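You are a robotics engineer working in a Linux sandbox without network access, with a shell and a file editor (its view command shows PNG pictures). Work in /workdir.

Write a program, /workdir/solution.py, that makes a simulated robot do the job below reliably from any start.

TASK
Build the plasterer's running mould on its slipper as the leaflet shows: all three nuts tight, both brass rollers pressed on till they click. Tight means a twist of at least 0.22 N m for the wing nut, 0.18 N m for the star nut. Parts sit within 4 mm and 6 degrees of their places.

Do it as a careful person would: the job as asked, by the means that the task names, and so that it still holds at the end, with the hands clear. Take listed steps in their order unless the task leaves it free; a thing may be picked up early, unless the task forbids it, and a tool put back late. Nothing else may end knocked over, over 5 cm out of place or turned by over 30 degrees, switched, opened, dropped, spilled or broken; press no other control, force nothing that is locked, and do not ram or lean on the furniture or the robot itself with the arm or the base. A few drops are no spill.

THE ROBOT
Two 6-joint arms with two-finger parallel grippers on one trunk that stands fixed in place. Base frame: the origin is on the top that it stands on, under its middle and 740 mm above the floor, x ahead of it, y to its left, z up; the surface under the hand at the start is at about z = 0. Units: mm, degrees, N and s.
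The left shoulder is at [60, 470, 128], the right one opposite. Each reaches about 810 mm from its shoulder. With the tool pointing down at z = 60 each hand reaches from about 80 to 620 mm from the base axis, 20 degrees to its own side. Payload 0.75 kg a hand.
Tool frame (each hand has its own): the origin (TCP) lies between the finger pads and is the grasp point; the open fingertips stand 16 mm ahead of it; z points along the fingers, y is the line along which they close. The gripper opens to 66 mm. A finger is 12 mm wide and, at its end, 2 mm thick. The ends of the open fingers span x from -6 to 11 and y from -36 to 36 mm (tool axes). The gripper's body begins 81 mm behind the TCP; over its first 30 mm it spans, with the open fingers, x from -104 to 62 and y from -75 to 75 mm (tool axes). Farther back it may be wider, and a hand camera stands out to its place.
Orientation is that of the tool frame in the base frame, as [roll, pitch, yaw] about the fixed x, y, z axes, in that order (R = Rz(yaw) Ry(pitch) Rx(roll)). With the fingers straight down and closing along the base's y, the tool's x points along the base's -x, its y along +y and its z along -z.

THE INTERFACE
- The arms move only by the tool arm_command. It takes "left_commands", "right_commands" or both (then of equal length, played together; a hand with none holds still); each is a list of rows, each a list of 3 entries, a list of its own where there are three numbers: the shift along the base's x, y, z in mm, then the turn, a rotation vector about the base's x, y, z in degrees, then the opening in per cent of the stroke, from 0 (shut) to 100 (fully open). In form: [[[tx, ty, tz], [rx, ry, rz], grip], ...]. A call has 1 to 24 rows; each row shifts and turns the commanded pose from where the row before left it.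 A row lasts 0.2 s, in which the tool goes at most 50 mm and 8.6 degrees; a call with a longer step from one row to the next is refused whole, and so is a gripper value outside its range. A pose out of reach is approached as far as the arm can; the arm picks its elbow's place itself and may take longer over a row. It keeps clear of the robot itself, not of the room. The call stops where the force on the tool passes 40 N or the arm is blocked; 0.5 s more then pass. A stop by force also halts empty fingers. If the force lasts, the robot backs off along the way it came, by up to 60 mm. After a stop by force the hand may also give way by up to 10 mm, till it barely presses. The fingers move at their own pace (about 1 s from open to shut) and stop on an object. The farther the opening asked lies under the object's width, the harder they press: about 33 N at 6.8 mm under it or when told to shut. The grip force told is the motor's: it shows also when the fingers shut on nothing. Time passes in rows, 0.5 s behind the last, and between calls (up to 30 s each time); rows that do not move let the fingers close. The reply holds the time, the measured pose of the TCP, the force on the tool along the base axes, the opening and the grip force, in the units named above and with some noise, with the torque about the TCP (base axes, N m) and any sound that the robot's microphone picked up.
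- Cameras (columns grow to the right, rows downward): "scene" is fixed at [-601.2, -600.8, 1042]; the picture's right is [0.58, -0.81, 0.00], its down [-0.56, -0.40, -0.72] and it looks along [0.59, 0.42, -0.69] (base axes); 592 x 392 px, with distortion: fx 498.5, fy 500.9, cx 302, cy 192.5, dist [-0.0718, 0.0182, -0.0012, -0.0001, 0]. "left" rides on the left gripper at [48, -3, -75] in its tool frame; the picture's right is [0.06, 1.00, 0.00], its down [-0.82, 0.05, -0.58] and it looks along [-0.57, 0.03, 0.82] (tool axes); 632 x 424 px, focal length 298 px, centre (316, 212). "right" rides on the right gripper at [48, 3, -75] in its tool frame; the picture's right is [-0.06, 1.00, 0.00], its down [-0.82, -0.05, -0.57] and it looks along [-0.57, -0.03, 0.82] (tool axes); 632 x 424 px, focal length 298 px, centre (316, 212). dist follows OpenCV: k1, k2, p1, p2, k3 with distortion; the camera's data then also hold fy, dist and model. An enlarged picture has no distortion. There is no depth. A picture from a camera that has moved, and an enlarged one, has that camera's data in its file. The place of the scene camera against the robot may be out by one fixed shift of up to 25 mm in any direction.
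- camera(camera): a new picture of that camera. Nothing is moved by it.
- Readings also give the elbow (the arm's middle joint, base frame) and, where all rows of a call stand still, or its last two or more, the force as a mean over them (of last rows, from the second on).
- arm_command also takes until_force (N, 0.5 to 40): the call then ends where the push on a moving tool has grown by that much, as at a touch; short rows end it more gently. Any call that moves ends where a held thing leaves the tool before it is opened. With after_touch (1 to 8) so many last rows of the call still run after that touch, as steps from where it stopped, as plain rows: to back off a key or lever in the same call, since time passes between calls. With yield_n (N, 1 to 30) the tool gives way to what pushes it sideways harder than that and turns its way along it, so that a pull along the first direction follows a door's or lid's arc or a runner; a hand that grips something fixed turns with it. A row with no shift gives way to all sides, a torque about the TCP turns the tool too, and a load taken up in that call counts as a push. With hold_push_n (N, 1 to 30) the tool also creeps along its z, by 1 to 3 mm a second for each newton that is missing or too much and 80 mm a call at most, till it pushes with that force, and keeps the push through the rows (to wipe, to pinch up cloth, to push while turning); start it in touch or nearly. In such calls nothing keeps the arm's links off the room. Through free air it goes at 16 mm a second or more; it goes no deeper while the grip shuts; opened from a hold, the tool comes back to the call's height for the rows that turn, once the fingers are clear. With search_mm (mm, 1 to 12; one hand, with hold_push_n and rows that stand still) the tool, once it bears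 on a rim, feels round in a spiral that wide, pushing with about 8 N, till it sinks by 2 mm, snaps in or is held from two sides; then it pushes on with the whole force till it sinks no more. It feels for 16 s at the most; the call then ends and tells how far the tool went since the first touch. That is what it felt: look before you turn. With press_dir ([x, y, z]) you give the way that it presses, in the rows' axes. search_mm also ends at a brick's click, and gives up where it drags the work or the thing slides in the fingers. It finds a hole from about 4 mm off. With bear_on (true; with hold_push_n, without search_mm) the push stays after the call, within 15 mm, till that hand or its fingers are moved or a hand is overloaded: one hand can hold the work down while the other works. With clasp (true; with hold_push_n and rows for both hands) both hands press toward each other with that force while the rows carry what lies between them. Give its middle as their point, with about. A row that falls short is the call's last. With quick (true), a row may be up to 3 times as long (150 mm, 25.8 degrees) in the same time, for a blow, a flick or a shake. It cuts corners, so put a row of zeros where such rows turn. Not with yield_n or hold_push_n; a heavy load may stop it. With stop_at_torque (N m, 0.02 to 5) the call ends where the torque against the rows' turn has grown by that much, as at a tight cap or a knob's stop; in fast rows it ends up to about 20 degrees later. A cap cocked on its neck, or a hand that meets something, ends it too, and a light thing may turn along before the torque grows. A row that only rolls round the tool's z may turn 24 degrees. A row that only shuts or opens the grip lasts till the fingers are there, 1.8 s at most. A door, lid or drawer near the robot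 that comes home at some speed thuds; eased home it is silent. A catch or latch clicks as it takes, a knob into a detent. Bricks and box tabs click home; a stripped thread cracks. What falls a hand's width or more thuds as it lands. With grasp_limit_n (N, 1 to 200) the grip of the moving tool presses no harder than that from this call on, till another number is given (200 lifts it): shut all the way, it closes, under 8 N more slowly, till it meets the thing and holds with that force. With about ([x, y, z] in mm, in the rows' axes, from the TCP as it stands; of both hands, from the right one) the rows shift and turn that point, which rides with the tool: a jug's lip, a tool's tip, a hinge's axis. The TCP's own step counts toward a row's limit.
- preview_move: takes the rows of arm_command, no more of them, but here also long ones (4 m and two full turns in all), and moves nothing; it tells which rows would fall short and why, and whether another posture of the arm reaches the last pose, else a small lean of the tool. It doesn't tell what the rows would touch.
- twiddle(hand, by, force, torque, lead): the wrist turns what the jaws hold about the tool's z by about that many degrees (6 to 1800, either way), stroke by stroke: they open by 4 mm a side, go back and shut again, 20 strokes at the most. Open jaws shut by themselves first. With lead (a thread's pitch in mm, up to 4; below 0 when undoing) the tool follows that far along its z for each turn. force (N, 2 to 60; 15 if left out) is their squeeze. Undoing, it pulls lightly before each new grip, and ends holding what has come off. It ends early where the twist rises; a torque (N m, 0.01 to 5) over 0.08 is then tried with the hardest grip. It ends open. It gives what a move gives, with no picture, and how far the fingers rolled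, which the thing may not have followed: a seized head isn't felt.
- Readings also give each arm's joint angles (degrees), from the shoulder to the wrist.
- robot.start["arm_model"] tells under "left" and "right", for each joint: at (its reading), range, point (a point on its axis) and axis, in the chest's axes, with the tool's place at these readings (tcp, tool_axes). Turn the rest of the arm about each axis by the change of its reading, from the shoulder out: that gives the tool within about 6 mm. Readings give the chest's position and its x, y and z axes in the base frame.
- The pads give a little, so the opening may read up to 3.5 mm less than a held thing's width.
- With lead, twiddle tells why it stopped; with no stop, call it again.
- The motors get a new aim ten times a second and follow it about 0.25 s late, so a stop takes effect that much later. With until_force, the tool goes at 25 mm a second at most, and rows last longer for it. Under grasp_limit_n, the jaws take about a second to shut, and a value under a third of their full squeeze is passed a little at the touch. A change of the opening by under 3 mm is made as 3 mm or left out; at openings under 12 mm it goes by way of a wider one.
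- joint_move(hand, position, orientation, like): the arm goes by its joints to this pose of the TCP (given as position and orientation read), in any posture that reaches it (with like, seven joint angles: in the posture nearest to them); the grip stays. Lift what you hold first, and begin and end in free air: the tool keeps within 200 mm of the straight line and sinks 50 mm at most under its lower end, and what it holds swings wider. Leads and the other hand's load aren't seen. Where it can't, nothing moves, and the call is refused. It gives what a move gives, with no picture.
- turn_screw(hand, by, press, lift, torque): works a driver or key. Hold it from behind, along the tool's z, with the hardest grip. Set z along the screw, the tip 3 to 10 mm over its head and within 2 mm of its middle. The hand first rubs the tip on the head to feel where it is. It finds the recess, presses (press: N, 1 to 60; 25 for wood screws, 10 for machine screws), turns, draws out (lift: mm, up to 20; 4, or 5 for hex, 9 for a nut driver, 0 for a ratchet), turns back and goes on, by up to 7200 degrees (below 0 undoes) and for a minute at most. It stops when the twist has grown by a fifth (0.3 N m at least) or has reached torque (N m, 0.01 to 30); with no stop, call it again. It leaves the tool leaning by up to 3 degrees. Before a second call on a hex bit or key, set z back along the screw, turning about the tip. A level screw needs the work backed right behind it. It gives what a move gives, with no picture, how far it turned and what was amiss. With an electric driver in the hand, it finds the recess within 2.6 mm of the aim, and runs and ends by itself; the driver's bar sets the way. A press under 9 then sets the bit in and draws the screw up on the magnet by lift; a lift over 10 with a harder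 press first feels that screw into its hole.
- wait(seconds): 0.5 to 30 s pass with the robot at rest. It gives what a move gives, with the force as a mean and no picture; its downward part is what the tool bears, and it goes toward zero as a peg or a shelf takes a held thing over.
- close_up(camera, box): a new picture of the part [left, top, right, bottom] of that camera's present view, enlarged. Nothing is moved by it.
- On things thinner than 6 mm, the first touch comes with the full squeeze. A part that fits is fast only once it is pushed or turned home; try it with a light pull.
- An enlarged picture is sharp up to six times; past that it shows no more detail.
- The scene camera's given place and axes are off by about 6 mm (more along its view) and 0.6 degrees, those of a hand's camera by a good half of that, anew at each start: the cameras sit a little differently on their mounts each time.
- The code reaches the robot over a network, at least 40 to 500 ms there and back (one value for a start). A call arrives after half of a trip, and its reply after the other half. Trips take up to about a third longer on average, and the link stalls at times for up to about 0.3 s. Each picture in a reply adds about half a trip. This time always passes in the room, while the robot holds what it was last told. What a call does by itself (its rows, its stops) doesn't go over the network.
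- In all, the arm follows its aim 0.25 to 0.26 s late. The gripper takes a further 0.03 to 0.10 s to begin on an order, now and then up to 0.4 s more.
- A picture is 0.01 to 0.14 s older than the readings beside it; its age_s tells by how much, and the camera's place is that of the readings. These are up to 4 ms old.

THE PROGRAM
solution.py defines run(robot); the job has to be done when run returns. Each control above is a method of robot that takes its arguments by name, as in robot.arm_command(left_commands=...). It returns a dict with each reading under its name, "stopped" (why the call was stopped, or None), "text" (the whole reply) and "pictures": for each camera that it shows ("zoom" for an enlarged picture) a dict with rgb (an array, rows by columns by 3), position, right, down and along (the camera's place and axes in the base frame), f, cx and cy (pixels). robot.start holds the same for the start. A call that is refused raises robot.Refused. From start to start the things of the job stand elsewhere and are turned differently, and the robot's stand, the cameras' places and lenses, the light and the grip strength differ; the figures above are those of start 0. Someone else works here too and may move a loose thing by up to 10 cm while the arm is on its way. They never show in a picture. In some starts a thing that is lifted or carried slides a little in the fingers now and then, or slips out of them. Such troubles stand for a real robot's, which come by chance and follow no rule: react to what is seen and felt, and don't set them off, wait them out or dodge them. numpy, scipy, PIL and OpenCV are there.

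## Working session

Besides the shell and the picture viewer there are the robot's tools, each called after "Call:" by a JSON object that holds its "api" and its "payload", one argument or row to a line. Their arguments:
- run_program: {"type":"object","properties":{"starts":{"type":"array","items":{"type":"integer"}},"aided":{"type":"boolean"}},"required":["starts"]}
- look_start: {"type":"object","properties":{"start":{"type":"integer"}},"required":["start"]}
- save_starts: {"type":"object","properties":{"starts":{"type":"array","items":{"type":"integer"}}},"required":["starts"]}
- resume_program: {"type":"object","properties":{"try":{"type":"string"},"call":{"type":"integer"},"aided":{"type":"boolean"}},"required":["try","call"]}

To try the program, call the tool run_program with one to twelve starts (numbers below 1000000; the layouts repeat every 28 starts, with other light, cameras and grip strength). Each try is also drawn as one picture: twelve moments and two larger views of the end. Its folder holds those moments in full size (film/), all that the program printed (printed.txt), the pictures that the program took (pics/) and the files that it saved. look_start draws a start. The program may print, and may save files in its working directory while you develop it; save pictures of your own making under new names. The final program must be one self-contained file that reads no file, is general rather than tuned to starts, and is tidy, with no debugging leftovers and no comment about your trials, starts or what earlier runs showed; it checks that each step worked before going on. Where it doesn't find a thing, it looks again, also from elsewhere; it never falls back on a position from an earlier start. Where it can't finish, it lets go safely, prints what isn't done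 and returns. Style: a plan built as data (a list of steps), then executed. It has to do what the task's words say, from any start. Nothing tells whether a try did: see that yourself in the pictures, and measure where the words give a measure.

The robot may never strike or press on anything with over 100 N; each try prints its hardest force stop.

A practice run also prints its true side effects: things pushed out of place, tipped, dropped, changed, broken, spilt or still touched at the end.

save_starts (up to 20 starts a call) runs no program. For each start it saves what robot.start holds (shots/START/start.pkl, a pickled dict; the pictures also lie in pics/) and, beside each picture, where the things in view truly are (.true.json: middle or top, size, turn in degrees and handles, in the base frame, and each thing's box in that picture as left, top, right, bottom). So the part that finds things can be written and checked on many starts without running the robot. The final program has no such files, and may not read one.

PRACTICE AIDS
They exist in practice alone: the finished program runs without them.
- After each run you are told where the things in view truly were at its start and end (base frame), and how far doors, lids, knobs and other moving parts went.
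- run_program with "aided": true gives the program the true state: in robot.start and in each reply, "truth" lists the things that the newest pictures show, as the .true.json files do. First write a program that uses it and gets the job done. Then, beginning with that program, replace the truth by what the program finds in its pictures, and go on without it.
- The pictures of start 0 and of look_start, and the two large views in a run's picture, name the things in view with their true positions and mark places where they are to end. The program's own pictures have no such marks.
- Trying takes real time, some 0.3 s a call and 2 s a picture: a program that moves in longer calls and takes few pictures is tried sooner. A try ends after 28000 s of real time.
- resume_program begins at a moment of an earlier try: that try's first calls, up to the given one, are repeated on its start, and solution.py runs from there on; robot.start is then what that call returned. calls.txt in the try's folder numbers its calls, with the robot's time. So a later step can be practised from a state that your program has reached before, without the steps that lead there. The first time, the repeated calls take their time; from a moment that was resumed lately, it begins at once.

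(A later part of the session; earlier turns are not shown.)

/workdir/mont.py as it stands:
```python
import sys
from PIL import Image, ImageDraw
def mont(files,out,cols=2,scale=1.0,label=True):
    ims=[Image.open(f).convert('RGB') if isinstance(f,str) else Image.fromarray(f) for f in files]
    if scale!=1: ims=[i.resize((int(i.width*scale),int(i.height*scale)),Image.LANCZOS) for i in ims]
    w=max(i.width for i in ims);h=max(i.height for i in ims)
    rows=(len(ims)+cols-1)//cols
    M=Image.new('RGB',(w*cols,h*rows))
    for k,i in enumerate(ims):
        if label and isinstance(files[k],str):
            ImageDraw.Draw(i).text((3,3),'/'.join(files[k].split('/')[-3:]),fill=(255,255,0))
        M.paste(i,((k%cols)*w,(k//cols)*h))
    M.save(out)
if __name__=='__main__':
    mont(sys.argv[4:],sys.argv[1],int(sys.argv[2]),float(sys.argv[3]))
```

```bash
cd /workdir && cat src/b_shapes.py && cat src/c_sight.py
```

```text
# ---------------------------------------------------------------- the things' shapes

BENCH, WOOD, PALE, STEEL, ZINC, GREEN, BRASS, BLACK, HOLE, FINGER = range(10)


class Solid:
    """A convex solid between two rings of corners. Only a sharp one has edges to look for."""

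    def __init__(self, low, high, stuff, sharp=True):
        low, high = np.array(low, float), np.array(high, float)
        n = len(low)
        self.corners = np.vstack([low, high])
        self.stuff, self.sharp = stuff, sharp
        self.middle = self.corners.mean(0)
        self.radius = np.linalg.norm(self.corners - self.middle, axis=1).max()
        low2, high2 = np.roll(low, -1, 0), np.roll(high, -1, 0)
        normals = unit(np.vstack([np.cross(low, low2).sum(0), np.cross(high, high2).sum(0),
                                  np.cross(high2 - low, high - low2)]))
        spots = np.vstack([low.mean(0), high.mean(0), (low + low2 + high + high2) / 4])
        self.normals = normals * np.sign(((spots - self.middle) * normals).sum(1))[:, None]
        self.offsets = (self.normals * spots).sum(1)
        i = np.arange(n)
        j = (i + 1) % n
        self.ends = np.vstack([np.c_[i, j], np.c_[i + n, j + n], np.c_[j, j + n]])
        self.faces = np.vstack([np.c_[0 * i, i + 2], np.c_[0 * i + 1, i + 2], np.c_[i + 2, j + 2]])
        self.creased = (self.normals[self.faces[:, 0]] * self.normals[self.faces[:, 1]]).sum(1) < 0.6

    def hit(self, eye, rays):
        """How far along each ray it is met (inf where missed), and on which face."""
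        towards = rays @ self.normals.T
        towards[np.abs(towards) < 1e-9] = 1e-9
        t = (self.offsets - self.normals @ eye) / towards
        entering = np.where(towards < 0, t, -np.inf)
        face, near = entering.argmax(1), entering.max(1)
        met = (near < np.where(towards > 0, t, np.inf).min(1)) & (near > 0)
        return np.where(met, near, np.inf), face


def prism(outline, axis, low, high, stuff, sharp=True):
    return Solid(np.insert(np.array(outline, float), axis, low, 1),
                 np.insert(np.array(outline, float), axis, high, 1), stuff, sharp)


def box(xs, ys, zs, stuff, sharp=True):
    return prism([(xs[0], ys[0]), (xs[1], ys[0]), (xs[1], ys[1]), (xs[0], ys[1])], 2, *zs, stuff, sharp)


def post(x, y, zs, radius, stuff, top_radius=None, sides=20, sharp=True):
    a = np.arange(sides) * 2 * np.pi / sides
    ring = np.c_[np.cos(a), np.sin(a), 0 * a] * (1 + 3.3 / sides ** 2)
    return Solid(ring * radius + (x, y, zs[0]), ring * (top_radius or radius) + (x, y, zs[1]), stuff, sharp)


def pin(x, y, zs, radius, stuff, chamfer=1.3):
    neck = zs[1] - chamfer
    return [post(x, y, (zs[0], neck), radius, stuff),
            post(x, y, (neck, zs[1]), radius, stuff, radius - chamfer)]


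def hole(x, y, z, radius):
    return post(x, y, (z - 0.02, z + 0.02), radius, HOLE)


def profile(levels, back, ys, stuff):
    """A plate with a straight back edge; levels are (z, x) points up its moulded front edge."""
    return [prism([(x0, z0), (back, z0), (back, z1), (x1, z1)], 1, *ys, stuff)
            for (z0, x0), (z1, x1) in zip(levels, levels[1:]) if z1 > z0]


def slipper_shape(L=140, W=58, H=22, mx=25.7, my=9.7, mc=0, sx=41, sy=108, sr=4, sh=53, dy=44, dr=4, dh=38, px=-48,
                  py=116, pr=4, ph=34):
    solids = [box((-W, W), (-L, L), (0, H), WOOD), box((mc - mx, mc + mx), (-my, my), (H - 0.02, H + 0.02), HOLE)]
    for s in (1, -1):
        solids += pin(sx, s * sy, (H, sh), sr, STEEL) + pin(sx, s * dy, (H, dh), dr, PALE)
        solids += pin(px, s * py, (H, ph), pr, STEEL)
    return solids


def stock_shape(L=55, T=9, H=125, sx=11, sr=3.5, sh=140, tx=25, td=18, a=17, b=-36, c=27, d=83, e=103):
    levels = [(0, -L), (a, -L), (a, b), (c, b), (29, -26), (36, -14), (48, -5), (61, -1), (d, 0), (d, -14),
              (93, -17), (101, -27), (e, -37), (e, -L), (H, -L)]
    return (profile(levels, L, (-T, T), WOOD) + [box((-tx, tx), (-T, T), (-td, 0), WOOD)]
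            + pin(sx, 0, (H, sh), sr, STEEL))


def template_shape(f=-55, k=26.5, y0=-11.8, y1=-9.4, z0=0, H=127.4, tb=-29.5, th=150, fx=-4.5, fy=9, hx=11, hr=4.5, d=80.5, e=100):
    levels = [(z0, f), (16, f), (16, -40), (26, -40), (28, -28), (34, -17), (46, -8), (60, -4), (d, -3), (d, -17),
              (91, -21), (98, -29), (e, -39), (e, f), (H, f)]
    return (profile(levels, k, (y0, y1), ZINC) + [box((f, tb), (y0, y1), (H, th), ZINC),
            box((fx, k), (y1, fy), (125, H), ZINC), hole(hx, 0, H, hr)])


def brace_shape(L=56, W=14, F=12, T=8, H=95, U=42, a=-15, b=3, c=66, d=93, h1=21, h2=-43, hr=4.7):
    return [box((-W, W), (-L, L), (0, F), WOOD), box((-T, T), (U, L), (F, H), WOOD),
            prism([(a, F), (b, F), (U, c), (U, d)], 0, -T, T, WOOD), hole(0, h1, F, hr), hole(0, h2, F, hr)]


def washer_shape(r=10.5, h=5, hr=4.7):
    return [post(0, 0, (-h / 2, h / 2), r, STEEL, sides=28), hole(0, 0, h / 2, hr), hole(0, 0, -h / 2, hr)]


def wing_shape(r=7.5, h=10, hr=4.1, t=1.75, w=21, top=22.8, a=13, b=18.5, c=19, d=14, e=9, f=3):
    outline = np.array([(6.5, f), (12, f + 1.5), (18, e), (w, d), (w, c), (b, top), (a, top - .6), (6.5, h)])
    return [post(0, 0, (0, h), r, STEEL), hole(0, 0, h, hr)] + [
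        prism(outline * (s, 1), 0, -t, t, STEEL) for s in (1, -1)]


def star_shape(r=7.5, h=16, top=27.5, c=11.5, l=5.5, core=13.8, dome=29):
    lobes = [post(c * np.cos(a), c * np.sin(a), (h, top), l, BLACK, sides=14) for a in np.radians(np.arange(30, 390, 60))]
    return lobes + [post(0, 0, (0, h), r, BLACK), post(0, 0, (h, top), core, BLACK)]


def roller_shape(r=12, h=15.5, top=18, tr=5):
    return [post(0, 0, (0, h), r, BRASS, sides=28), post(0, 0, (h, top), r, BRASS, tr, sides=28)]


def tray_shape(W=60, L=75, H=8, px=-33, py=40, pr=7.5, ph=18, qr=3, qh=24):
    solids = [box((-W, W), (-L, L), (0, H), GREEN)]
    for s in (1, -1):
        solids += [post(px, s * py, (H, ph), pr, GREEN)] + pin(px, s * py, (ph, qh), qr, STEEL)
    return solids


def socket_shape(L=62, W=23, H=22):
    return [box((-L, L), (-W, W), (0, H), GREEN)]


def hanger_shape(x0=-24, x1=46, y0=-18, y1=38, H=7, a=-61, b=32, c=-18, d=-5, e=14, f=-4, g=26, w=9):
    return [box((x0, x1), (y0, y1), (0, H), GREEN), box((a, b), (c, d), (0, e), GREEN),
            box((f, g), (-w, w), (H, 139), GREEN)] + pin(11, 0, (139, 147), 2.7, STEEL)


def finger_shape(side, x0=-1.84, x1=8.15, tip=15.5, t0=1.37, xa=-20.2, xb=18.35, t1=23.5, y=0.0, ya=5.1):
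    def ring(xs, ys, z):
        return [(xs[0], side * ys[0], z), (xs[1], side * ys[0], z), (xs[1], side * ys[1], z), (xs[0], side * ys[1], z)]
    return [Solid(ring((x0, x1), (y, y + t0), tip), ring((xa, xb), (ya, t1), -35), FINGER),
            Solid(ring((xa, xb), (ya, t1), -35), ring((-24, 27), (4, 27), -43), FINGER, False),
            Solid(ring((-24, 27), (4, 27), -43), ring((-28, 30), (4, 28), -58), FINGER, False)]


# ---------------------------------------------------------------- seeing

class Picture:
    """A picture with its lens. The camera's axes are right, down and along."""

    def __init__(self, data):
        self.rgb = np.ascontiguousarray(data["rgb"])
        self.f = float(data["f"])
        self.centre = np.array([data["cx"], data["cy"]], float) - 0.5
        self.size = np.array(self.rgb.shape[1::-1])
        axes = Rotation.from_matrix(np.array([data["right"], data["down"], data["along"]]).T).as_matrix()
        self.told = pose(data["position"], axes)
        self.smooth = cv2.GaussianBlur(self.rgb.astype(np.float32), (0, 0), 0.6)

    def project(self, camera, points):
        p = at(inv(camera), points)
        return self.centre + self.f * p[..., :2] / np.maximum(p[..., 2:], 1.0), p[..., 2]

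    def rays(self, camera, pixels):
        """Base-frame rays, each one unit deep."""
        d = (np.asarray(pixels, float) - self.centre) / self.f
        return np.concatenate([d, np.ones_like(d[..., :1])], -1) @ camera[:3, :3].T

    def on_level(self, camera, pixels, z):
        rays = self.rays(camera, pixels)
        return camera[:3, 3] + rays * ((z - camera[2, 3]) / np.minimum(rays[..., 2:], -1e-3))

    def holds(self, pixels, margin=0):
        return ((pixels >= margin) & (pixels <= self.size - 1 - margin)).all(-1)


def sample(image, pixels):
    pixels = pixels.astype(np.float32)
    return cv2.remap(image, pixels[..., 0], pixels[..., 1], cv2.INTER_LINEAR, borderMode=cv2.BORDER_REPLICATE)


def cast(bodies, eye, rays):
    """What each ray meets first among (solids, pose) bodies: depth, body, stuff and face normal."""
    depth = np.full(len(rays), np.inf)
    which = np.full(len(rays), -1)
    stuff = np.full(len(rays), BENCH)
    normal = np.tile(Z, (len(rays), 1))
    for k, (solids, T) in enumerate(bodies):
        local, start = rays @ T[:3, :3], at(inv(T), eye)
        directions = unit(local)
        for solid in solids:
            away = solid.middle - start
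            slack = away @ away - solid.radius ** 2
            near = np.flatnonzero(directions @ away > np.sqrt(slack)) if slack > 0 else np.arange(len(rays))
            if len(near):
                t, face = solid.hit(start, local[near])
                first = t < depth[near] - 1e-4
                near = near[first]
                depth[near], which[near], stuff[near] = t[first], k, solid.stuff
                normal[near] = solid.normals[face[first]] @ T[:3, :3].T
    return depth, which, stuff, normal


class Outline:
    """Points on the edges that the wanted bodies should show, with what lies on either side."""

    def __init__(self, picture, camera, bodies, wanted, spacing=5.0):
        eye, found = camera[:3, 3], []
        for k in wanted:
            solids, T = bodies[k]
            start = at(inv(T), eye)
            for s, solid in enumerate(solids):
                front = (solid.normals @ start > solid.offsets)[solid.faces]
                edges = np.flatnonzero((front[:, 0] != front[:, 1]) | (front[:, 0] & solid.creased))
                if not solid.sharp or not len(edges):
                    continue
                ends = at(T, solid.corners)[solid.ends[edges]]
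                pixels, depth = picture.project(camera, ends)
                length = np.minimum(np.linalg.norm(pixels[:, 1] - pixels[:, 0], axis=1), 900) * (depth.min(1) > 15)
                counts = np.diff(np.r_[0, np.floor(np.cumsum(length) / spacing + 0.5)]).astype(int)
                e = np.repeat(np.arange(len(edges)), counts)
                share = (np.arange(len(e)) - np.repeat(np.cumsum(counts) - counts, counts) + 0.5) / counts[e]
                along = ends[e, 1] - ends[e, 0]
                found.append(np.c_[ends[e, 0] + share[:, None] * along, unit(along), 0 * e + k, 0 * e + s, edges[e], share])
        found = np.vstack(found) if found else np.zeros((0, 10))
        found = found[picture.holds(picture.project(camera, found[:, :3])[0], 4)]
        points, n = found[:, :3], len(found)
        pixels, depth = picture.project(camera, points)
        tangent = unit(picture.project(camera, points + 0.1 * found[:, 3:6])[0] - pixels)
        across = tangent[:, ::-1] * (1, -1)
        probes = pixels + np.array([0, -0.7, 0.7, -2.5, 2.5, -5, 5])[:, None, None] * across
        far, which, stuff, normal = (a.reshape(7, n, *a.shape[1:]) for a in
                                     cast(bodies, eye, picture.rays(camera, probes.reshape(-1, 2))))
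        own_finger = np.array([bodies[int(k)][0][0].stuff == FINGER for k in found[:, 6]], bool)
        plain = (stuff[1] == stuff[3]) & (stuff[2] == stuff[4])
        same = (stuff[1] == stuff[2]) & (((normal[1] * normal[2]).sum(1) > 0.6) | np.isin(stuff[1], (BLACK, BRASS, FINGER)))
        keep = (far[0] > depth - 0.6) & plain & ~same & (own_finger | (stuff != FINGER).all(0))
        self.points, self.pixels, self.depth, self.across = points[keep], pixels[keep], depth[keep], across[keep]
        self.body, self.source = found[keep, 6].astype(int), found[keep, 7:]
        self.stuff, self.rise = stuff[1:3, keep].T, normal[1:3, keep, 2].T
        self.behind = which[1:3, keep].T


# Typical log(red / green), log(blue / green) and log brightness of each stuff.
TINTS = np.array([[0.17, -0.38, 5.1], [0.55, -0.42, 4.5], [0.3, -0.4, 4.9], [0.03, -0.05, 4.8], [0.03, -0.05, 4.5],
                  [-0.2, -0.22, 4.5], [0.35, -1.1, 4.7], [0.05, -0.03, 3.4], [0.2, -0.2, 3.2], [0.05, -0.1, 2.8]])
SURE_SHADE = np.isin(np.arange(10), (BLACK, HOLE, FINGER))


def tints(rgb):
    logs = np.log(rgb + 8.0)
    return np.stack([logs[..., 0] - logs[..., 1], logs[..., 2] - logs[..., 1], np.log(rgb.mean(-1) + 12.0)], -1)


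def edge_merit(change, stuff):
    """How well a change of tints across an edge (points by trials by 3) suits the stuffs on its sides; 0 to 1."""
    expected = TINTS[stuff[:, 1]] - TINTS[stuff[:, 0]]
    shaded = SURE_SHADE[stuff].any(1)
    colour = expected[:, :2] * ~shaded[:, None]
    size = np.linalg.norm(colour, axis=1)
    hue = (change[..., :2] * unit(colour)[:, None]).sum(-1) / np.clip(0.45 * size, 0.07, 0.2)[:, None]
    shade = np.where(shaded[:, None], change[..., 2] * np.sign(expected[:, 2:]) / 0.6, np.abs(change[..., 2]) / 0.3)
    share = np.where(size > 0.12, 0.65, 0.0)[:, None]
    return np.maximum(share * np.tanh(hue) + (1 - share) * np.tanh(shade), 0)


def edge_profiles(picture, outline, reach):
    """Merit and steepness at half-pixel steps across each outline point."""
    steps = np.arange(-2 * reach - 3, 2 * reach + 4) / 2
    spots = outline.pixels[:, None] + steps[None, :, None] * outline.across[:, None]
    along = (outline.across[:, ::-1] * (1, -1))[:, None]
    rgb = sum(sample(picture.smooth, spots + k * along) for k in (-1.2, 0, 1.2)) / 3
    tint = tints(rgb)
    merit = edge_merit(tint[:, 6:] - tint[:, :-6], outline.stuff) * picture.holds(spots[:, 3:-3], 1)
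    return steps[3:-3], merit, np.linalg.norm(rgb[:, 4:-2] - rgb[:, 2:-4], axis=2)


def find_edges(picture, outline, reach):
    """How far across each outline point its edge lies, in pixels, and how clear that edge is."""
    steps, merit, steep = edge_profiles(picture, outline, reach)
    peak = (steep[:, 1:-1] >= steep[:, :-2]) & (steep[:, 1:-1] > steep[:, 2:])
    rating = merit[:, 1:-1] * peak * np.tanh(steep[:, 1:-1] / 12) * (steep[:, 1:-1] / steep.max(1, keepdims=True).clip(1)) ** 0.3
    best = (rating * (1 - 0.4 * (steps[1:-1] / reach) ** 2)).argmax(1)
    rows = np.arange(len(best))
    a, b, c = (steep[rows, best + k] for k in range(3))
    return steps[best + 1] + 0.25 * (a - c) / np.minimum(a - 2 * b + c, -1e-6).clip(None, -np.abs(a - c) / 2), rating[rows, best]


def pixel_rows(picture, camera, points):
    """How each point's column and row change with each base-frame twist of its body."""
    p = at(inv(camera), points)
    g = (np.eye(3)[:2] - (p[:, :2] / p[:, 2:])[:, :, None] * Z) * (picture.f / p[:, 2, None, None]) @ camera[:3, :3].T
    return np.concatenate([g, np.cross(points[:, None], g)], 2)


def edge_rows(picture, camera, points, across):
    return np.einsum("ni,nij->nj", across, pixel_rows(picture, camera, points))


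def seek(picture, outline, spread, rng, tries=1500):
    """The best match of an outline whose pixels move by spread @ z, for z of unit variance: an annealed search."""
    chosen = rng.permutation(len(outline.pixels))[:220]
    pixels, across, stuff = outline.pixels[chosen, None], outline.across[chosen, None], outline.stuff[chosen]
    _, sizes, ways = np.linalg.svd(spread[chosen].reshape(2 * len(chosen), -1), full_matrices=False)
    sizes = sizes / np.sqrt(len(chosen))
    ways, sizes = ways[sizes > 0.3][:9], sizes[sizes > 0.3][:9]
    if not len(sizes):
        return np.zeros(spread.shape[2])
    basis = spread[chosen] @ ways.T
    z = rng.normal(size=(2 * tries, len(sizes))) * 1.15
    z[0] = 0
    gaps = np.geomspace(max(sizes[0] / 3.5, 2.0), 1.3, 6)
    for gap in gaps:
        tint = tints(cv2.GaussianBlur(picture.smooth, (0, 0), 0.45 * gap))
        spots = pixels + (basis @ z.T).transpose(0, 2, 1)
        merit = edge_merit(sample(tint, spots + gap * across) - sample(tint, spots - gap * across), stuff)
        score = np.where(picture.holds(spots), merit, 0.3).mean(0) - 0.004 * (z ** 2).sum(1)
        best = z[np.argsort(-score)[:tries // 25]]
        jitter = np.minimum(0.8 * gap / sizes, 0.7) * rng.uniform(0.15, 1, (tries, 1))
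        z = np.vstack([best, best[rng.integers(len(best), size=tries)] + rng.normal(size=(tries, len(sizes))) * jitter])
    return best[0] @ ways
```

```bash
cd /workdir && cat dev.py dev2.py batch.py prep.py shapefit.py ov.py
```

```text
import numpy as np, json, cv2, pickle
from PIL import Image
def load(f):
    j=json.load(open(f[:-4]+'.json'));p={k:(np.array(v) if isinstance(v,list) else v) for k,v in j.items()}
    p['rgb']=np.array(Image.open(f).convert('RGB'));return p
def proj(pic,P):
    d=np.atleast_2d(P)-pic['position'];z=d@pic['along']
    return np.c_[pic['cx']+pic['f']*(d@pic['right'])/z,pic['cy']+pic['f']*(d@pic['down'])/z]
def rect(pic,O,A,B,ar,br,s=4,grid=10):
    a=np.arange(ar[0],ar[1],1/s);b=np.arange(br[1],br[0],-1/s)
    aa,bb=np.meshgrid(a,b);P=np.array(O)+aa[...,None]*np.array(A)+bb[...,None]*np.array(B)
    uv=proj(pic,P.reshape(-1,3)).reshape(*aa.shape,2).astype('f4')
    im=cv2.remap(pic['rgb'],uv[...,0],uv[...,1],cv2.INTER_CUBIC);ov=im.copy()
    for g in range(int(np.ceil(ar[0]/grid))*grid,int(ar[1]),grid):
        x=int((g-ar[0])*s);cv2.line(ov,(x,0),(x,len(b)),(0,255,255),1)
        if g%(2*grid)==0:cv2.putText(im,str(g),(x+1,12),0,.4,(0,0,255),1);cv2.putText(ov,str(g),(x+1,12),0,.4,(0,0,255),1)
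    for g in range(int(np.ceil(br[0]/grid))*grid,int(br[1]),grid):
        y=int((br[1]-g)*s);cv2.line(ov,(0,y),(len(a),y),(0,255,255),1)
        if g%(2*grid)==0:cv2.putText(im,str(g),(1,y-1),0,.4,(0,0,255),1);cv2.putText(ov,str(g),(1,y-1),0,.4,(0,0,255),1)
    return cv2.addWeighted(im,.7,ov,.3,0)
def shift(pic,P,uv):
    "turn the camera's principal point so that P lands on uv"
    d=np.array(uv)-proj(pic,P)[0];pic=dict(pic);pic['cx']+=d[0];pic['cy']+=d[1];return pic
import pickle, json, glob, sys, time
from PIL import Image
for _f in sorted(glob.glob('/workdir/src/[a-c]_*.py')): exec(compile(open(_f).read(),_f,'exec'))
from dev import load
from mont import mont
def truth_bodies(tr,sh=None):
    sh=sh or {}
    out=[]
    def S(n): return sh.get(n) or globals()[n+'_shape']()
    for t in tr:
        n=t['name'];x,y,z=t['centre'];h=t['yaw']+90
        if 'slipper' in n: out.append(('slipper',flat(x,y,0,h)))
        if 'stock' in n: out+= [('stock',flat(x,y,22,h)),('socket',flat(x,y,0,h))]
        if 'template' in n: out+=[('template',flat(x+14.3,y+1.4,14,h)),('hanger',flat(x+14.3,y+1.4,0,h))]
        if 'brace' in n: out.append(('brace',flat(x,y,0,h)))
        if 'washer' in n and not t['tilt']: out.append(('washer',flat(x,y,z-.5,h)))
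        if 'wing' in n: out.append(('wing',flat(x,y,8,h)))
        if 'star' in n: out.append(('star',flat(x,y,0,h)))
        if 'roller' in n: out.append(('roller',flat(x,y,0,h)))
    out.append(('tray',flat(45,-300)))
    return [n for n,T in out],[(S(n),T) for n,T in out]
def draw(pic,o,off=None,w=None,s=2):
    im=cv2.resize(pic.rgb,None,fx=s,fy=s,interpolation=cv2.INTER_CUBIC)
    for i,p in enumerate(o.pixels):
        c=(0,255,255) if w is None else ((0,255,0) if w[i]>.25 and abs(off[i])<1 else (255,0,255))
        cv2.circle(im,tuple(np.round((p+.5)*s*8-4).astype(int)),10,c,-1,cv2.LINE_AA,3)
    return im
def fit_camera(pic,cam,bodies,wanted,fixed=(),sig=(8,2.5),reaches=(16,10,6,4,3)):
    cam0=cam
    for reach in reaches:
        o=Outline(pic,cam,bodies+list(fixed),wanted)
        if len(o.points)<20: return cam,o,None,None
        off,w=find_edges(pic,o,reach)
        J=-edge_rows(pic,cam,o.points,o.across)@twists(cam)
        Pi=np.diag([1/sig[0]**2]*3+[1/sig[1]**2]*3);e=step_of(inv(cam)@cam0);d=np.zeros(6)
        for sc in (reach/2,reach/3,reach/4,reach/5,reach/5):
            r=off-J@d;ww=w/(1+(r/sc)**2)**2/sc**2
            d=np.linalg.solve(J.T@(J*ww[:,None])+Pi,J.T@(ww*off)+Pi@e)
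        cam=cam@nudge(d)
    o=Outline(pic,cam,bodies+list(fixed),wanted);off,w=find_edges(pic,o,3)
    return cam,o,off,w
def coarse(pic,cam,bodies,wanted,fixed=(),R=44,step=2):
    o=Outline(pic,cam,bodies+list(fixed),wanted,9)
    if len(o.points)<10: return cam
    g=np.arange(-R,R+1,step);sh=np.stack(np.meshgrid(g,g),-1).reshape(-1,2)
    t=tints(cv2.GaussianBlur(pic.smooth,(0,0),1.5));sp=o.pixels[:,None]+sh[None]
    m=edge_merit(sample(t,sp+3*o.across[:,None])-sample(t,sp-3*o.across[:,None]),o.stuff).mean(0)
    b=sh[m.argmax()];c=o.pixels.mean(0)
    r0,r1=unit(pic.rays(cam,c)),unit(pic.rays(cam,c+b))
    return pose(cam[:3,3],turn(np.degrees(np.cross(r1,r0)))@cam[:3,:3])
def fingers(T,opening): return [(finger_shape(s),T@pose((0,s*opening/2,0))) for s in(1,-1)]
RNG=np.random.default_rng(0)
def global_camera(pic,cam,bodies,wanted,F=lambda c:[],sig=(7,2.3)):
    S=np.diag([sig[0]]*3+[sig[1]]*3)
    for k in (1,.35):
        o=Outline(pic,cam,bodies+F(cam),wanted,8)
        if len(o.points)<20: return cam,o,None,None
        z=seek(pic,o,-pixel_rows(pic,cam,o.points)@twists(cam)@S*k,RNG)
        cam=cam@nudge(S@z*k)
    return fit_camera(pic,cam,bodies,wanted,F(cam),sig,(5,4,3))
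def mount_of(pic,Tt,op):
    M=inv(Tt)@pic.told;b=fingers(np.eye(4),op)
    return global_camera(pic,M,b,[0,1],sig=(3.5,.3))[0]
exec(open('/workdir/dev2.py').read())
import inspect
def defaults(n):
    return {k:float(v.default) for k,v in inspect.signature(globals()[n+'_shape']).parameters.items() if v.default is not inspect._empty}
def pts_of(solids,src):
    P=np.zeros((len(src),3))
    for s in np.unique(src[:,0]).astype(int):
        m=src[:,0]==s;e=solids[s].corners[solids[s].ends[src[m,1].astype(int)]]
        P[m]=e[:,0]+src[m,2:]*(e[:,1]-e[:,0])
    return P
exec(open('/workdir/batch.py').read())
import os
def rd(r,side): return pose(r[side+'_position'],Rotation.from_euler('xyz',r[side+'_orientation'],degrees=True).as_matrix())
V=[]
for run in sys.argv[2:]:
    s=int(run.split('start')[1]);st=pickle.load(open(f'shots/{s}/start.pkl','rb'));tr=json.load(open(f'shots/{s}/pics/000_scene.true.json'))['things']
    names,bodies=truth_bodies(tr);M={};M0={}
    for side in('left','right'):
        pic=Picture(st['pictures'][side]);M[side]=mount_of(pic,rd(st,side),66.1);M0[side]=inv(rd(st,side))@pic.told
    L=pickle.load(open(f'runs/{run}/log.pkl','rb'));L=L[0] if isinstance(L,tuple) else L
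    last={}
    for l in L:
        if l[0]=='pic': side=l[1];p=l[2] if isinstance(l[2],dict) else list(l[3]['pictures'].values())[0]
        elif l[0]=='zoom': side=l[1];p=l[3]['pictures']['zoom']
        else: continue
        pic=Picture(p)
        if side=='scene': F=lambda c:[];cam=pic.told;sig=(10,.4)
        else: F=lambda c:fingers(c@inv(M[side]),66.1);cam=pic.told@inv(M0[side])@M[side];sig=(7,2.3)
        if side in last and np.allclose(last[side][0],pic.told,atol=.5) : cam=last[side][1];sig=(1.5,.15)
        cam,o,off,w=global_camera(pic,cam,bodies,range(len(bodies)),F,sig)
        if off is None: continue
        q=((w>.25)&(abs(off)<1.2*max(1,pic.f/600))).mean()
        if pic.f<300 or side=='scene' and side not in last: last[side]=(pic.told,cam)
        V.append(dict(run=run,s=s,side=side,p=p,cam=cam,q=q,M=M.get(side),M0=M0.get(side),n=len(off)))
    print(run,[(v['n'],round(float(v['q']),2)) for v in V if v['run']==run],flush=True)
pickle.dump(V,open(sys.argv[1],'wb'))
exec(open('/workdir/batch.py').read())
V=pickle.load(open('v1.pkl','rb'))+pickle.load(open('v2.pkl','rb'))
for v in V: v['pic']=Picture(v['p'])
kinds='slipper stock template brace washer wing star roller tray socket hanger'.split()
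par={k:defaults(k) for k in kinds};p0={k:dict(v) for k,v in par.items()}
FIX={('slipper','L'),('slipper','W'),('slipper','sh'),('stock','L'),('stock','td'),('stock','tx'),('brace','L'),('brace','H'),('washer','h'),('star','dome'),('template','z0')}
pk=[(k,n) for k in kinds for n in par[k] if (k,n) not in FIX];pi={a:i for i,a in enumerate(pk)}
obj={};obj0={};oi={};N=len(pk)
for s in set(v['s'] for v in V):
    names,b=truth_bodies(json.load(open(f'shots/{s}/pics/000_scene.true.json'))['things']);obj[s]=[[n,x[1]] for n,x in zip(names,b)];obj0[s]=[x[1] for x in b]
    for j,n in enumerate(names):
        key=(n,) if n in('stock','template','tray','socket','hanger') else (s,j)
        if key not in oi: oi[key]=N;N+=3
        obj[s][j].append(oi[key])
D=[0,1,5]
for it,reach in enumerate((5,5,4,4,3,3,3)):
    sh={k:globals()[k+'_shape'](**par[k]) for k in kinds};sh2={(k,n):globals()[k+'_shape'](**{**par[k],n:par[k][n]+.01}) for k,n in pk}
    H=np.zeros((N,N));g=np.zeros(N);back=[];qs=[]
    for v in V:
        pic=v['pic'];cam=v['cam'];b=[(sh[n],T) for n,T,_ in obj[v['s']]];zf=max(1,pic.f/700)**.7
        F=[] if v['side']=='scene' else fingers(cam@inv(v['M']),66.1)
        o=Outline(pic,cam,b+F,range(len(b)))
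        if len(o.points)<30: back.append(None);continue
        off,w=find_edges(pic,o,int(reach*zf));E=edge_rows(pic,cam,o.points,o.across);J=np.zeros((len(off),N));Jc=-E@twists(cam)
        for j,(n,T,i) in enumerate(obj[v['s']]):
            m=o.body==j
            if not m.any(): continue
            J[m,i:i+3]=(E[m]@twists(T))[:,D];P0=pts_of(sh[n],o.source[m]);El=E[m,:3]@T[:3,:3]
            for q in par[n]:
                if (n,q) in pi and len(sh2[n,q])==len(sh[n]): J[m,pi[n,q]]=((pts_of(sh2[n,q],o.source[m])-P0)*El).sum(1)/.01
        sc=reach*zf/3.5;ww=w/(1+(off/sc)**2)**2/sc**2;v['q']=((w>.25)&(abs(off)<1.0*zf)).mean();qs.append(v['q'])
        Pi=np.diag([1/15**2]*3+[1/(.6 if v['side']=='scene' else 4)**2]*3)
        A=Jc.T@(Jc*ww[:,None])+Pi;Bm=Jc.T@(J*ww[:,None]);gc=Jc.T@(ww*off)+Pi@step_of(inv(cam)@pic.told);Ai=np.linalg.inv(A)
        H+=J.T@(J*ww[:,None])-Bm.T@Ai@Bm;g+=J.T@(ww*off)-Bm.T@Ai@gc;back.append((Ai,Bm,gc))
    for (k,n),i in pi.items(): H[i,i]+=1/1.5**2;g[i]+=(p0[k][n]-par[k][n])/1.5**2*.2
    seen=set()
    for s in obj:
        for (n,T,i),T0 in zip(obj[s],obj0[s]):
            if i in seen: continue
            seen.add(i);w=1/np.array([.01,.01,.01] if n=='stock' else [3,3,.01] if n in('tray',) else [.01]*3 if n in('socket','hanger','template') else [.4,.4,.4])**2
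            H[i:i+3,i:i+3]+=np.diag(w);g[i:i+3]+=w*step_of(inv(T)@T0)[D]
    d=np.linalg.solve(H,g);sd=np.sqrt(np.diag(np.linalg.inv(H)))
    for (k,n),i in pi.items(): par[k][n]+=np.clip(d[i]*1.3,-2,2)
    for s in obj:
        for e in obj[s]: st=np.zeros(6);st[D]=d[e[2]:e[2]+3];e[1]=e[1]@nudge(st)
    for v,bk in zip(V,back):
        if bk: v['cam']=v['cam']@nudge(bk[0]@(bk[2]-bk[1]@d))
    print(it,np.mean(qs).round(3),np.sort(qs)[:6].round(2),flush=True)
for k in kinds: print(k,', '.join(f"{n}={x:.2f}"+(f"(±{sd[pi[k,n]]:.1f})" if (k,n) in pi and sd[pi[k,n]]>.15 else '') for n,x in par[k].items()))
print([ (n,step_of(T).round(1)) for n,T,_ in obj[2] if n=='tray'])
for v in V: del v['pic']
pickle.dump((V,obj,par),open('fit.pkl','wb'))
exec(open('/workdir/batch.py').read())
V,obj,par=pickle.load(open('fit.pkl','rb'))
def show(v,s=1,usepar=True):
    pic=Picture(v['p']);b=[(globals()[n+'_shape'](**(par[n] if usepar else {})),T) for n,T,_ in obj[v['s']]]
    F=[] if v['side']=='scene' else fingers(v['cam']@inv(v['M']),66.1)
    o=Outline(pic,v['cam'],b+F,range(len(b)),7);return draw(pic,o,*find_edges(pic,o,4),s)
```

```bash
cd /workdir && cat solution.py | sed -n 125,260p; cat lib1.py; ls runs/007_start2 runs/007_start2/film v | head -120; cat shots/2/pics/000_scene.true.json | head -c 2500
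```

```text
    inner = np.degrees(np.arccos(np.clip((upper ** 2 + far ** 2 - FOREARM ** 2) / (2 * upper * far), -1, 1)))
    bend = np.degrees(np.arccos(np.clip((far ** 2 - upper ** 2 - FOREARM ** 2) / (2 * upper * FOREARM), -1, 1)))
    crank = bearing(UPPER_ARM[[2, 0]])
    lift, elbow = bearing((w[2], norm(w[:2]))) - inner - crank, bend + crank
    M = (turn(Z * swing) @ turn(Y * (lift + elbow - 90))).T @ T[:3, :3] @ turn(Y * -90)
    pitch = np.degrees(np.arccos(np.clip(M[0, 0], -1, 1)))
    return np.array([swing, lift, elbow, bearing((-M[2, 0], M[1, 0])), pitch, bearing((M[0, 2], M[0, 1]))])


def joint_room(q):
    """Degrees left to the nearest joint limit."""
    return float(min((q - JOINT_LOW).min(), (JOINT_HIGH - q).min()))
import pickle
LOG=[]
class A1:
    def __init__(s,robot,side):
        s.r=robot;s.side=side;s.last=robot.start;s.g=100
        s.sh=np.array([60,470 if side=='left' else -470,128.]);s.cmd=s.T
    @property
    def T(s): return pose(s.last[s.side+'_position'],Rotation.from_euler('xyz',s.last[s.side+'_orientation'],degrees=True).as_matrix())
    @property
    def q(s): return inverse(s.sh,s.T)
    def path(s,Ts,**k):
        rows=[];a=s.cmd
        for b in Ts:
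            rows.append([list(b[:3,3]-a[:3,3]),list(turn_of(b[:3,:3]@a[:3,:3].T)),s.g]);a=b
        for i in range(0,len(rows),24):
            s.last=s.r.arm_command(**{s.side+'_commands':rows[i:i+24]},**k)
        s.cmd=a
        LOG.append(('cmd',s.side,s.cmd,s.T,{a:b for a,b in s.last.items() if a not in('pictures','truth')}))
        if s.last['stopped']: print('STOP',s.last['stopped'])
    def goq(s,q):
        q0=inverse(s.sh,s.cmd)
        for n in range(1,200):
            Ts=[forward(s.sh,q0+(q-q0)*i/n)[0] for i in range(n+1)]
            if all(norm(a[:3,3]-b[:3,3])<40 and norm(turn_of(a[:3,:3]@b[:3,:3].T))<8.3 for a,b in zip(Ts,Ts[1:])):break
        s.path(Ts[1:])
    def go(s,p,R):
        q=inverse(s.sh,pose(p,R))
        if joint_room(q)<0: print('skip',p,q.round());return False
        s.goq(q);return True
    def pic(s,box=None,cam=None):
        r=s.r.camera(camera=cam or s.side) if box is None else s.r.close_up(camera=cam or s.side,box=box)
        p=list(r['pictures'].values())[0]
        LOG.append(('pic',s.side,p,s.T,s.last[s.side+'_opening'],box));return p
    def zoom(s,P,size,full):
        d=np.array(P)-full['position'];z=d@full['along'];u=full['cx']+full['f']*(d@full['right'])/z;v=full['cy']+full['f']*(d@full['down'])/z
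        H,W=424,632;h=min(max(size*full['f']/z,H/6),H);w=h*W/H
        u=np.clip(u,w/2,W-w/2);v=np.clip(v,h/2,H-h/2)
        return s.pic([int(u-w/2),int(v-h/2),int(u+w/2),int(v+h/2)])
def dump(robot): pickle.dump((LOG,robot.start.get('truth')),open('log.pkl','wb'))
def truth(robot,name): return [t for t in robot.start['truth'] if name in t['name']]
def run(robot):
    L=A1(robot,'left');R=A1(robot,'right')
    rng=np.random.default_rng(int(abs(robot.start['left_position'][2])*10))
    sl=np.array(truth(robot,'slipper')[0]['centre'])
    for A,sg,zlo in((L,1,225),(R,-1,150)):
        A.go([260,sg*330,280],downward(-sg*60))
        k=0
        while k<24:
            h=-sg*rng.uniform(-30,200);lean=rng.choice([0,0,rng.uniform(-20,20)]);roll=rng.choice([0,0,rng.uniform(-20,20)])
            Rm=downward(h,lean,roll)
            z=rng.uniform(zlo,300)
            tgt=np.array([sl[0],sl[1]+sg*rng.uniform(0,1 if k%3 else 3)*90,20])
            d=Rm@np.array([-np.sin(.3),0,np.cos(.3)])
            p=tgt-d*(z+55)/-d[2]-Rm@np.array([48,0,-75])+np.r_[rng.normal(0,15,2),0]
            if not(140<p[0]<265) or p[1]*sg<-10 or joint_room(inverse(A.sh,pose(p,Rm)))<1: continue
            if p[0]<200 and abs(p[1])<120: continue
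            if A.go(p,Rm): A.pic();k+=1
        A.go([260,sg*330,280],downward(-sg*60))
        A.go([330,sg*420,280],downward(0))
    for A,sg in((L,1),(R,-1)):
        for p in([230,sg*30,230],[240,sg*250,230]):
            A.go(p,downward(-sg*70));q0=inverse(A.sh,A.cmd)
            LOG.append(('mark','friction'))
            dq=np.array([.3,.5,.4,.5,.4,.4])
            for a in [1,2,3,4,4,3,2,1,0,-1,-2,-3,-3,-2,-1,0,1,2]:
                A.goq(q0+a*dq)
            LOG.append(('mark','end'))
        A.go([330,sg*420,280],downward(0))
    if abs(sl[0]-212)<1:
        R.go([250,-150,330],downward(75,-55))
        for h in(0,-90,-45):
            L.go([280,130,300],downward(h));f=R.pic();R.zoom(L.T[:3,3]+Z*70,230,f);R.zoom(L.T[:3,3]+Z*20,90,f)
        L.go([330,420,280],downward(0))
        R.go([200,-280,200],downward(0));R.go([45,-280,110],downward(-10,30));f=R.pic()
        R.zoom([45,-300,10],170,f)
        for t in truth(robot,'wing')+truth(robot,'washer'): R.zoom(t['centre'],45,f)
        R.go([200,-280,200],downward(0))
        L.go([60,240,260],downward(-10,25));L.go([30,250,170],downward(-10,35));f=L.pic()
        for t in truth(robot,'star')+truth(robot,'roller')[1:]: L.zoom(t['centre'],45,f)
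        L.go([60,240,260],downward(-10,25))
    dump(robot)
import pickle
LOG=[]
class A1:
    def __init__(s,robot,side):
        s.r=robot;s.side=side;s.last=robot.start;s.g=100
        s.sh=np.array([60,470 if side=='left' else -470,128.]);s.cmd=s.T
    @property
    def T(s): return pose(s.last[s.side+'_position'],Rotation.from_euler('xyz',s.last[s.side+'_orientation'],degrees=True).as_matrix())
    @property
    def q(s): return inverse(s.sh,s.T)
    def path(s,Ts,**k):
        rows=[];a=s.cmd
        for b in Ts:
            rows.append([list(b[:3,3]-a[:3,3]),list(turn_of(b[:3,:3]@a[:3,:3].T)),s.g]);a=b
        for i in range(0,len(rows),24):
            s.last=s.r.arm_command(**{s.side+'_commands':rows[i:i+24]},**k)
        s.cmd=a
        LOG.append(('cmd',s.side,s.cmd,s.T,{a:b for a,b in s.last.items() if a not in('pictures','truth')}))
        if s.last['stopped']: print('STOP',s.last['stopped'])
    def goq(s,q):
        q0=inverse(s.sh,s.cmd)
        for n in range(1,200):
            Ts=[forward(s.sh,q0+(q-q0)*i/n)[0] for i in range(n+1)]
            if all(norm(a[:3,3]-b[:3,3])<40 and norm(turn_of(a[:3,:3]@b[:3,:3].T))<8.3 for a,b in zip(Ts,Ts[1:])):break
        s.path(Ts[1:])
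    def go(s,p,R):
        q=inverse(s.sh,pose(p,R))
        if joint_room(q)<0: print('skip',p,q.round());return False
        s.goq(q);return True
    def pic(s,box=None,cam=None):
        r=s.r.camera(camera=cam or s.side) if box is None else s.r.close_up(camera=cam or s.side,box=box)
        p=list(r['pictures'].values())[0]
        LOG.append(('pic',s.side,p,s.T,s.last[s.side+'_opening'],box));return p
    def zoom(s,P,size,full):
        d=np.array(P)-full['position'];z=d@full['along'];u=full['cx']+full['f']*(d@full['right'])/z;v=full['cy']+full['f']*(d@full['down'])/z
        H,W=424,632;h=min(max(size*full['f']/z,H/6),H);w=h*W/H
        u=np.clip(u,w/2,W-w/2);v=np.clip(v,h/2,H-h/2)
        return s.pic([int(u-w/2),int(v-h/2),int(u+w/2),int(v+h/2)])
def dump(robot): pickle.dump((LOG,robot.start.get('truth')),open('log.pkl','wb'))
def truth(robot,name): return [t for t in robot.start['truth'] if name in t['name']]
runs/007_start2:
calls.txt
film
film.png
log.pkl
pics
printed.txt
solution.py

runs/007_start2/film:
00_0s.png
01_21s.png
02_35s.png
03_52s.png
04_73s.png
05_94s.png
06_109s.png
07_130s.png
08_153s.png
09_180s.png
10_201s.png
11_226s.png

v:
a.png
b.png
{"time_s": 0.0, "things": [{"name": "mould slipper", "centre": [212.0, -24.0, 27.0], "size": [280.0, 116.0, 53.0], "yaw": -74.0, "tilt": 0, "foot_top_z": [0.0, 53.0], "box": [251, 109, 362, 177]}, {"name": "mould stock", "centre": [215.0, 195.0, 83.0], "size": [18.0, 110.0, 158.0], "yaw": -90.0, "tilt": 0, "foot_top_z": [4.0, 162.0], "box": [212, 103, 231, 159]}, {"name": "zinc template", "centre": [161.0, 314.0, 89.0], "size": [21.0, 81.0, 149.0], "yaw": -90.0, "tilt": 0, "foot_top_z": [14.0, 163.0], "box": [164, 130, 187, 173]}, {"name": "mould brace", "centre": [177.0, -349.0, 48.0], "size": [112.0, 28.0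, 95.0], "yaw": -92.0, "tilt": 0, "foot_top_z": [0.0, 95.0], "box": [404, 147, 446, 166]}, {"name": "thick washer", "centre": [23.0, -282.0, 11.0], "size": [21.0, 21.0, 5.0], "yaw": -101.0, "tilt": 0, "foot_top_z": [8.0, 13.0], "box": [397, 211, 406, 219]}, {"name": "mould brace", "centre": [256.0, -340.0, 48.0], "size": [112.0, 28.0, 95.0], "yaw": -117.0, "tilt": 0, "foot_top_z": [0.0, 95.0], "box": [401, 109, 442, 145]}, {"name": "thick washer", "centre": [16.0, -320.0, 11.0], "size": [21.0, 21.0, 5.0], "yaw": -88.0, "tilt": 0, "foot_top_z": [8.0, 13.0], "box": [411, 213, 420, 222]}, {"name": "wing nut", "centre": [81.0, -267.0, 20.0], "size": [42.0, 15.0, 23.0], "yaw": -61.0, "tilt": 0, "foot_top_z": [8.0, 31.0], "box": [390, 188, 404, 197]}, {"name": "guide roller", "centre": [136.0, 157.0, 9.0], "size": [24.0, 24.0, 18.0], "yaw": -88.0, "tilt": 0, "foot_top_z": [0.0, 18.0], "box": [235, 164, 244, 174]}, {"name": "wing nut", "centre": [67.0, -329.0, 20.0], "size": [42.0, 15.0, 23.0], "yaw": -98.0, "tilt": 0, "foot_top_z": [8.0, 31.0], "box": [413, 196, 429, 202]}, {"name": "guide roller", "centre": [-2.0, 285.0, 9.0], "size": [24.0, 24.0, 18.0], "yaw": -76.0, "tilt": 0, "foot_top_z": [0.0, 18.0], "box": [184, 214, 195, 224]}, {"name": "star nut", "centre": [-5.0, 228.0, 15.0], "size": [34.0, 29.0, 29.0], "yaw": -63.0, "tilt": 0, "foot_top_z": [0.0, 29.0], "box": [202, 214, 216, 227]}, {"name": "masking tape roll", "centre": [510.0, 450.0, 18.0], "size": [96.0, 96.0, 36.0], "yaw": -90.0, "tilt": 0, "foot_top_z": [0.0, 36.0], "box": [125, 19, 163, 57]}, {"name": "leaflet", "centre": [485.0, -46.0, 133.0], "size": [420.0, 193.0, 265.0], "yaw": -86.0, "tilt": 0, "foot_top_z": [0.0, 265.0], "box": [227, -16, 410, 87]}]}
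```

View /workdir/start0/pics/000_scene.png

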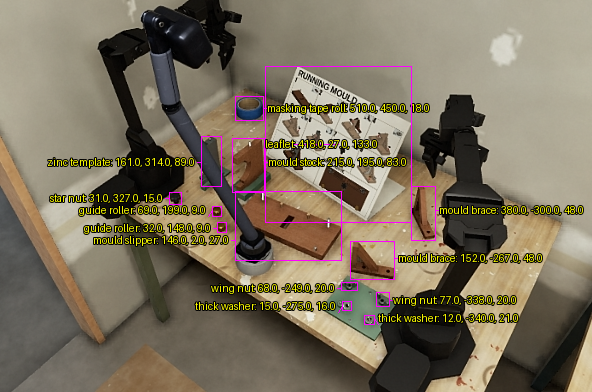

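```bash
cd /workdir && ls runs/002_start0/pics/*.png runs/003_start2/pics/*.png | head -60; cat runs/002_start0/calls.txt | head -40
```

```text
runs/002_start0/pics/000_left.png
runs/002_start0/pics/000_right.png
runs/002_start0/pics/000_scene.png
runs/002_start0/pics/001_zoom.png
runs/002_start0/pics/002_zoom.png
runs/002_start0/pics/003_zoom.png
runs/002_start0/pics/004_zoom.png
runs/002_start0/pics/005_zoom.png
runs/002_start0/pics/006_zoom.png
runs/002_start0/pics/007_zoom.png
runs/002_start0/pics/008_zoom.png
runs/002_start0/pics/009_zoom.png
runs/002_start0/pics/010_zoom.png
runs/003_start2/pics/000_left.png
runs/003_start2/pics/000_right.png
runs/003_start2/pics/000_scene.png
runs/003_start2/pics/003_left.png
runs/003_start2/pics/006_left.png
runs/003_start2/pics/008_left.png
runs/003_start2/pics/010_left.png
runs/003_start2/pics/012_left.png
runs/003_start2/pics/015_left.png
runs/003_start2/pics/018_right.png
runs/003_start2/pics/021_right.png
runs/003_start2/pics/023_right.png
runs/003_start2/pics/025_right.png
runs/003_start2/pics/028_right.png
runs/003_start2/pics/030_right.png
runs/003_start2/pics/032_right.png
1 0.1 s close_up
2 0.1 s close_up
3 0.2 s close_up
4 0.3 s close_up
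5 0.4 s close_up
6 0.5 s close_up
7 0.6 s close_up
8 0.7 s close_up
9 0.7 s close_up
10 0.8 s close_up
```

```bash
cd /workdir && python3 mont.py v/a.png 4 0.6 runs/002_start0/pics/00[1-9]_zoom.png runs/002_start0/pics/010_zoom.png; ls runs/004_start2/pics/*.png runs/005_start2/pics/*.png | wc -l
```

```text
64
```

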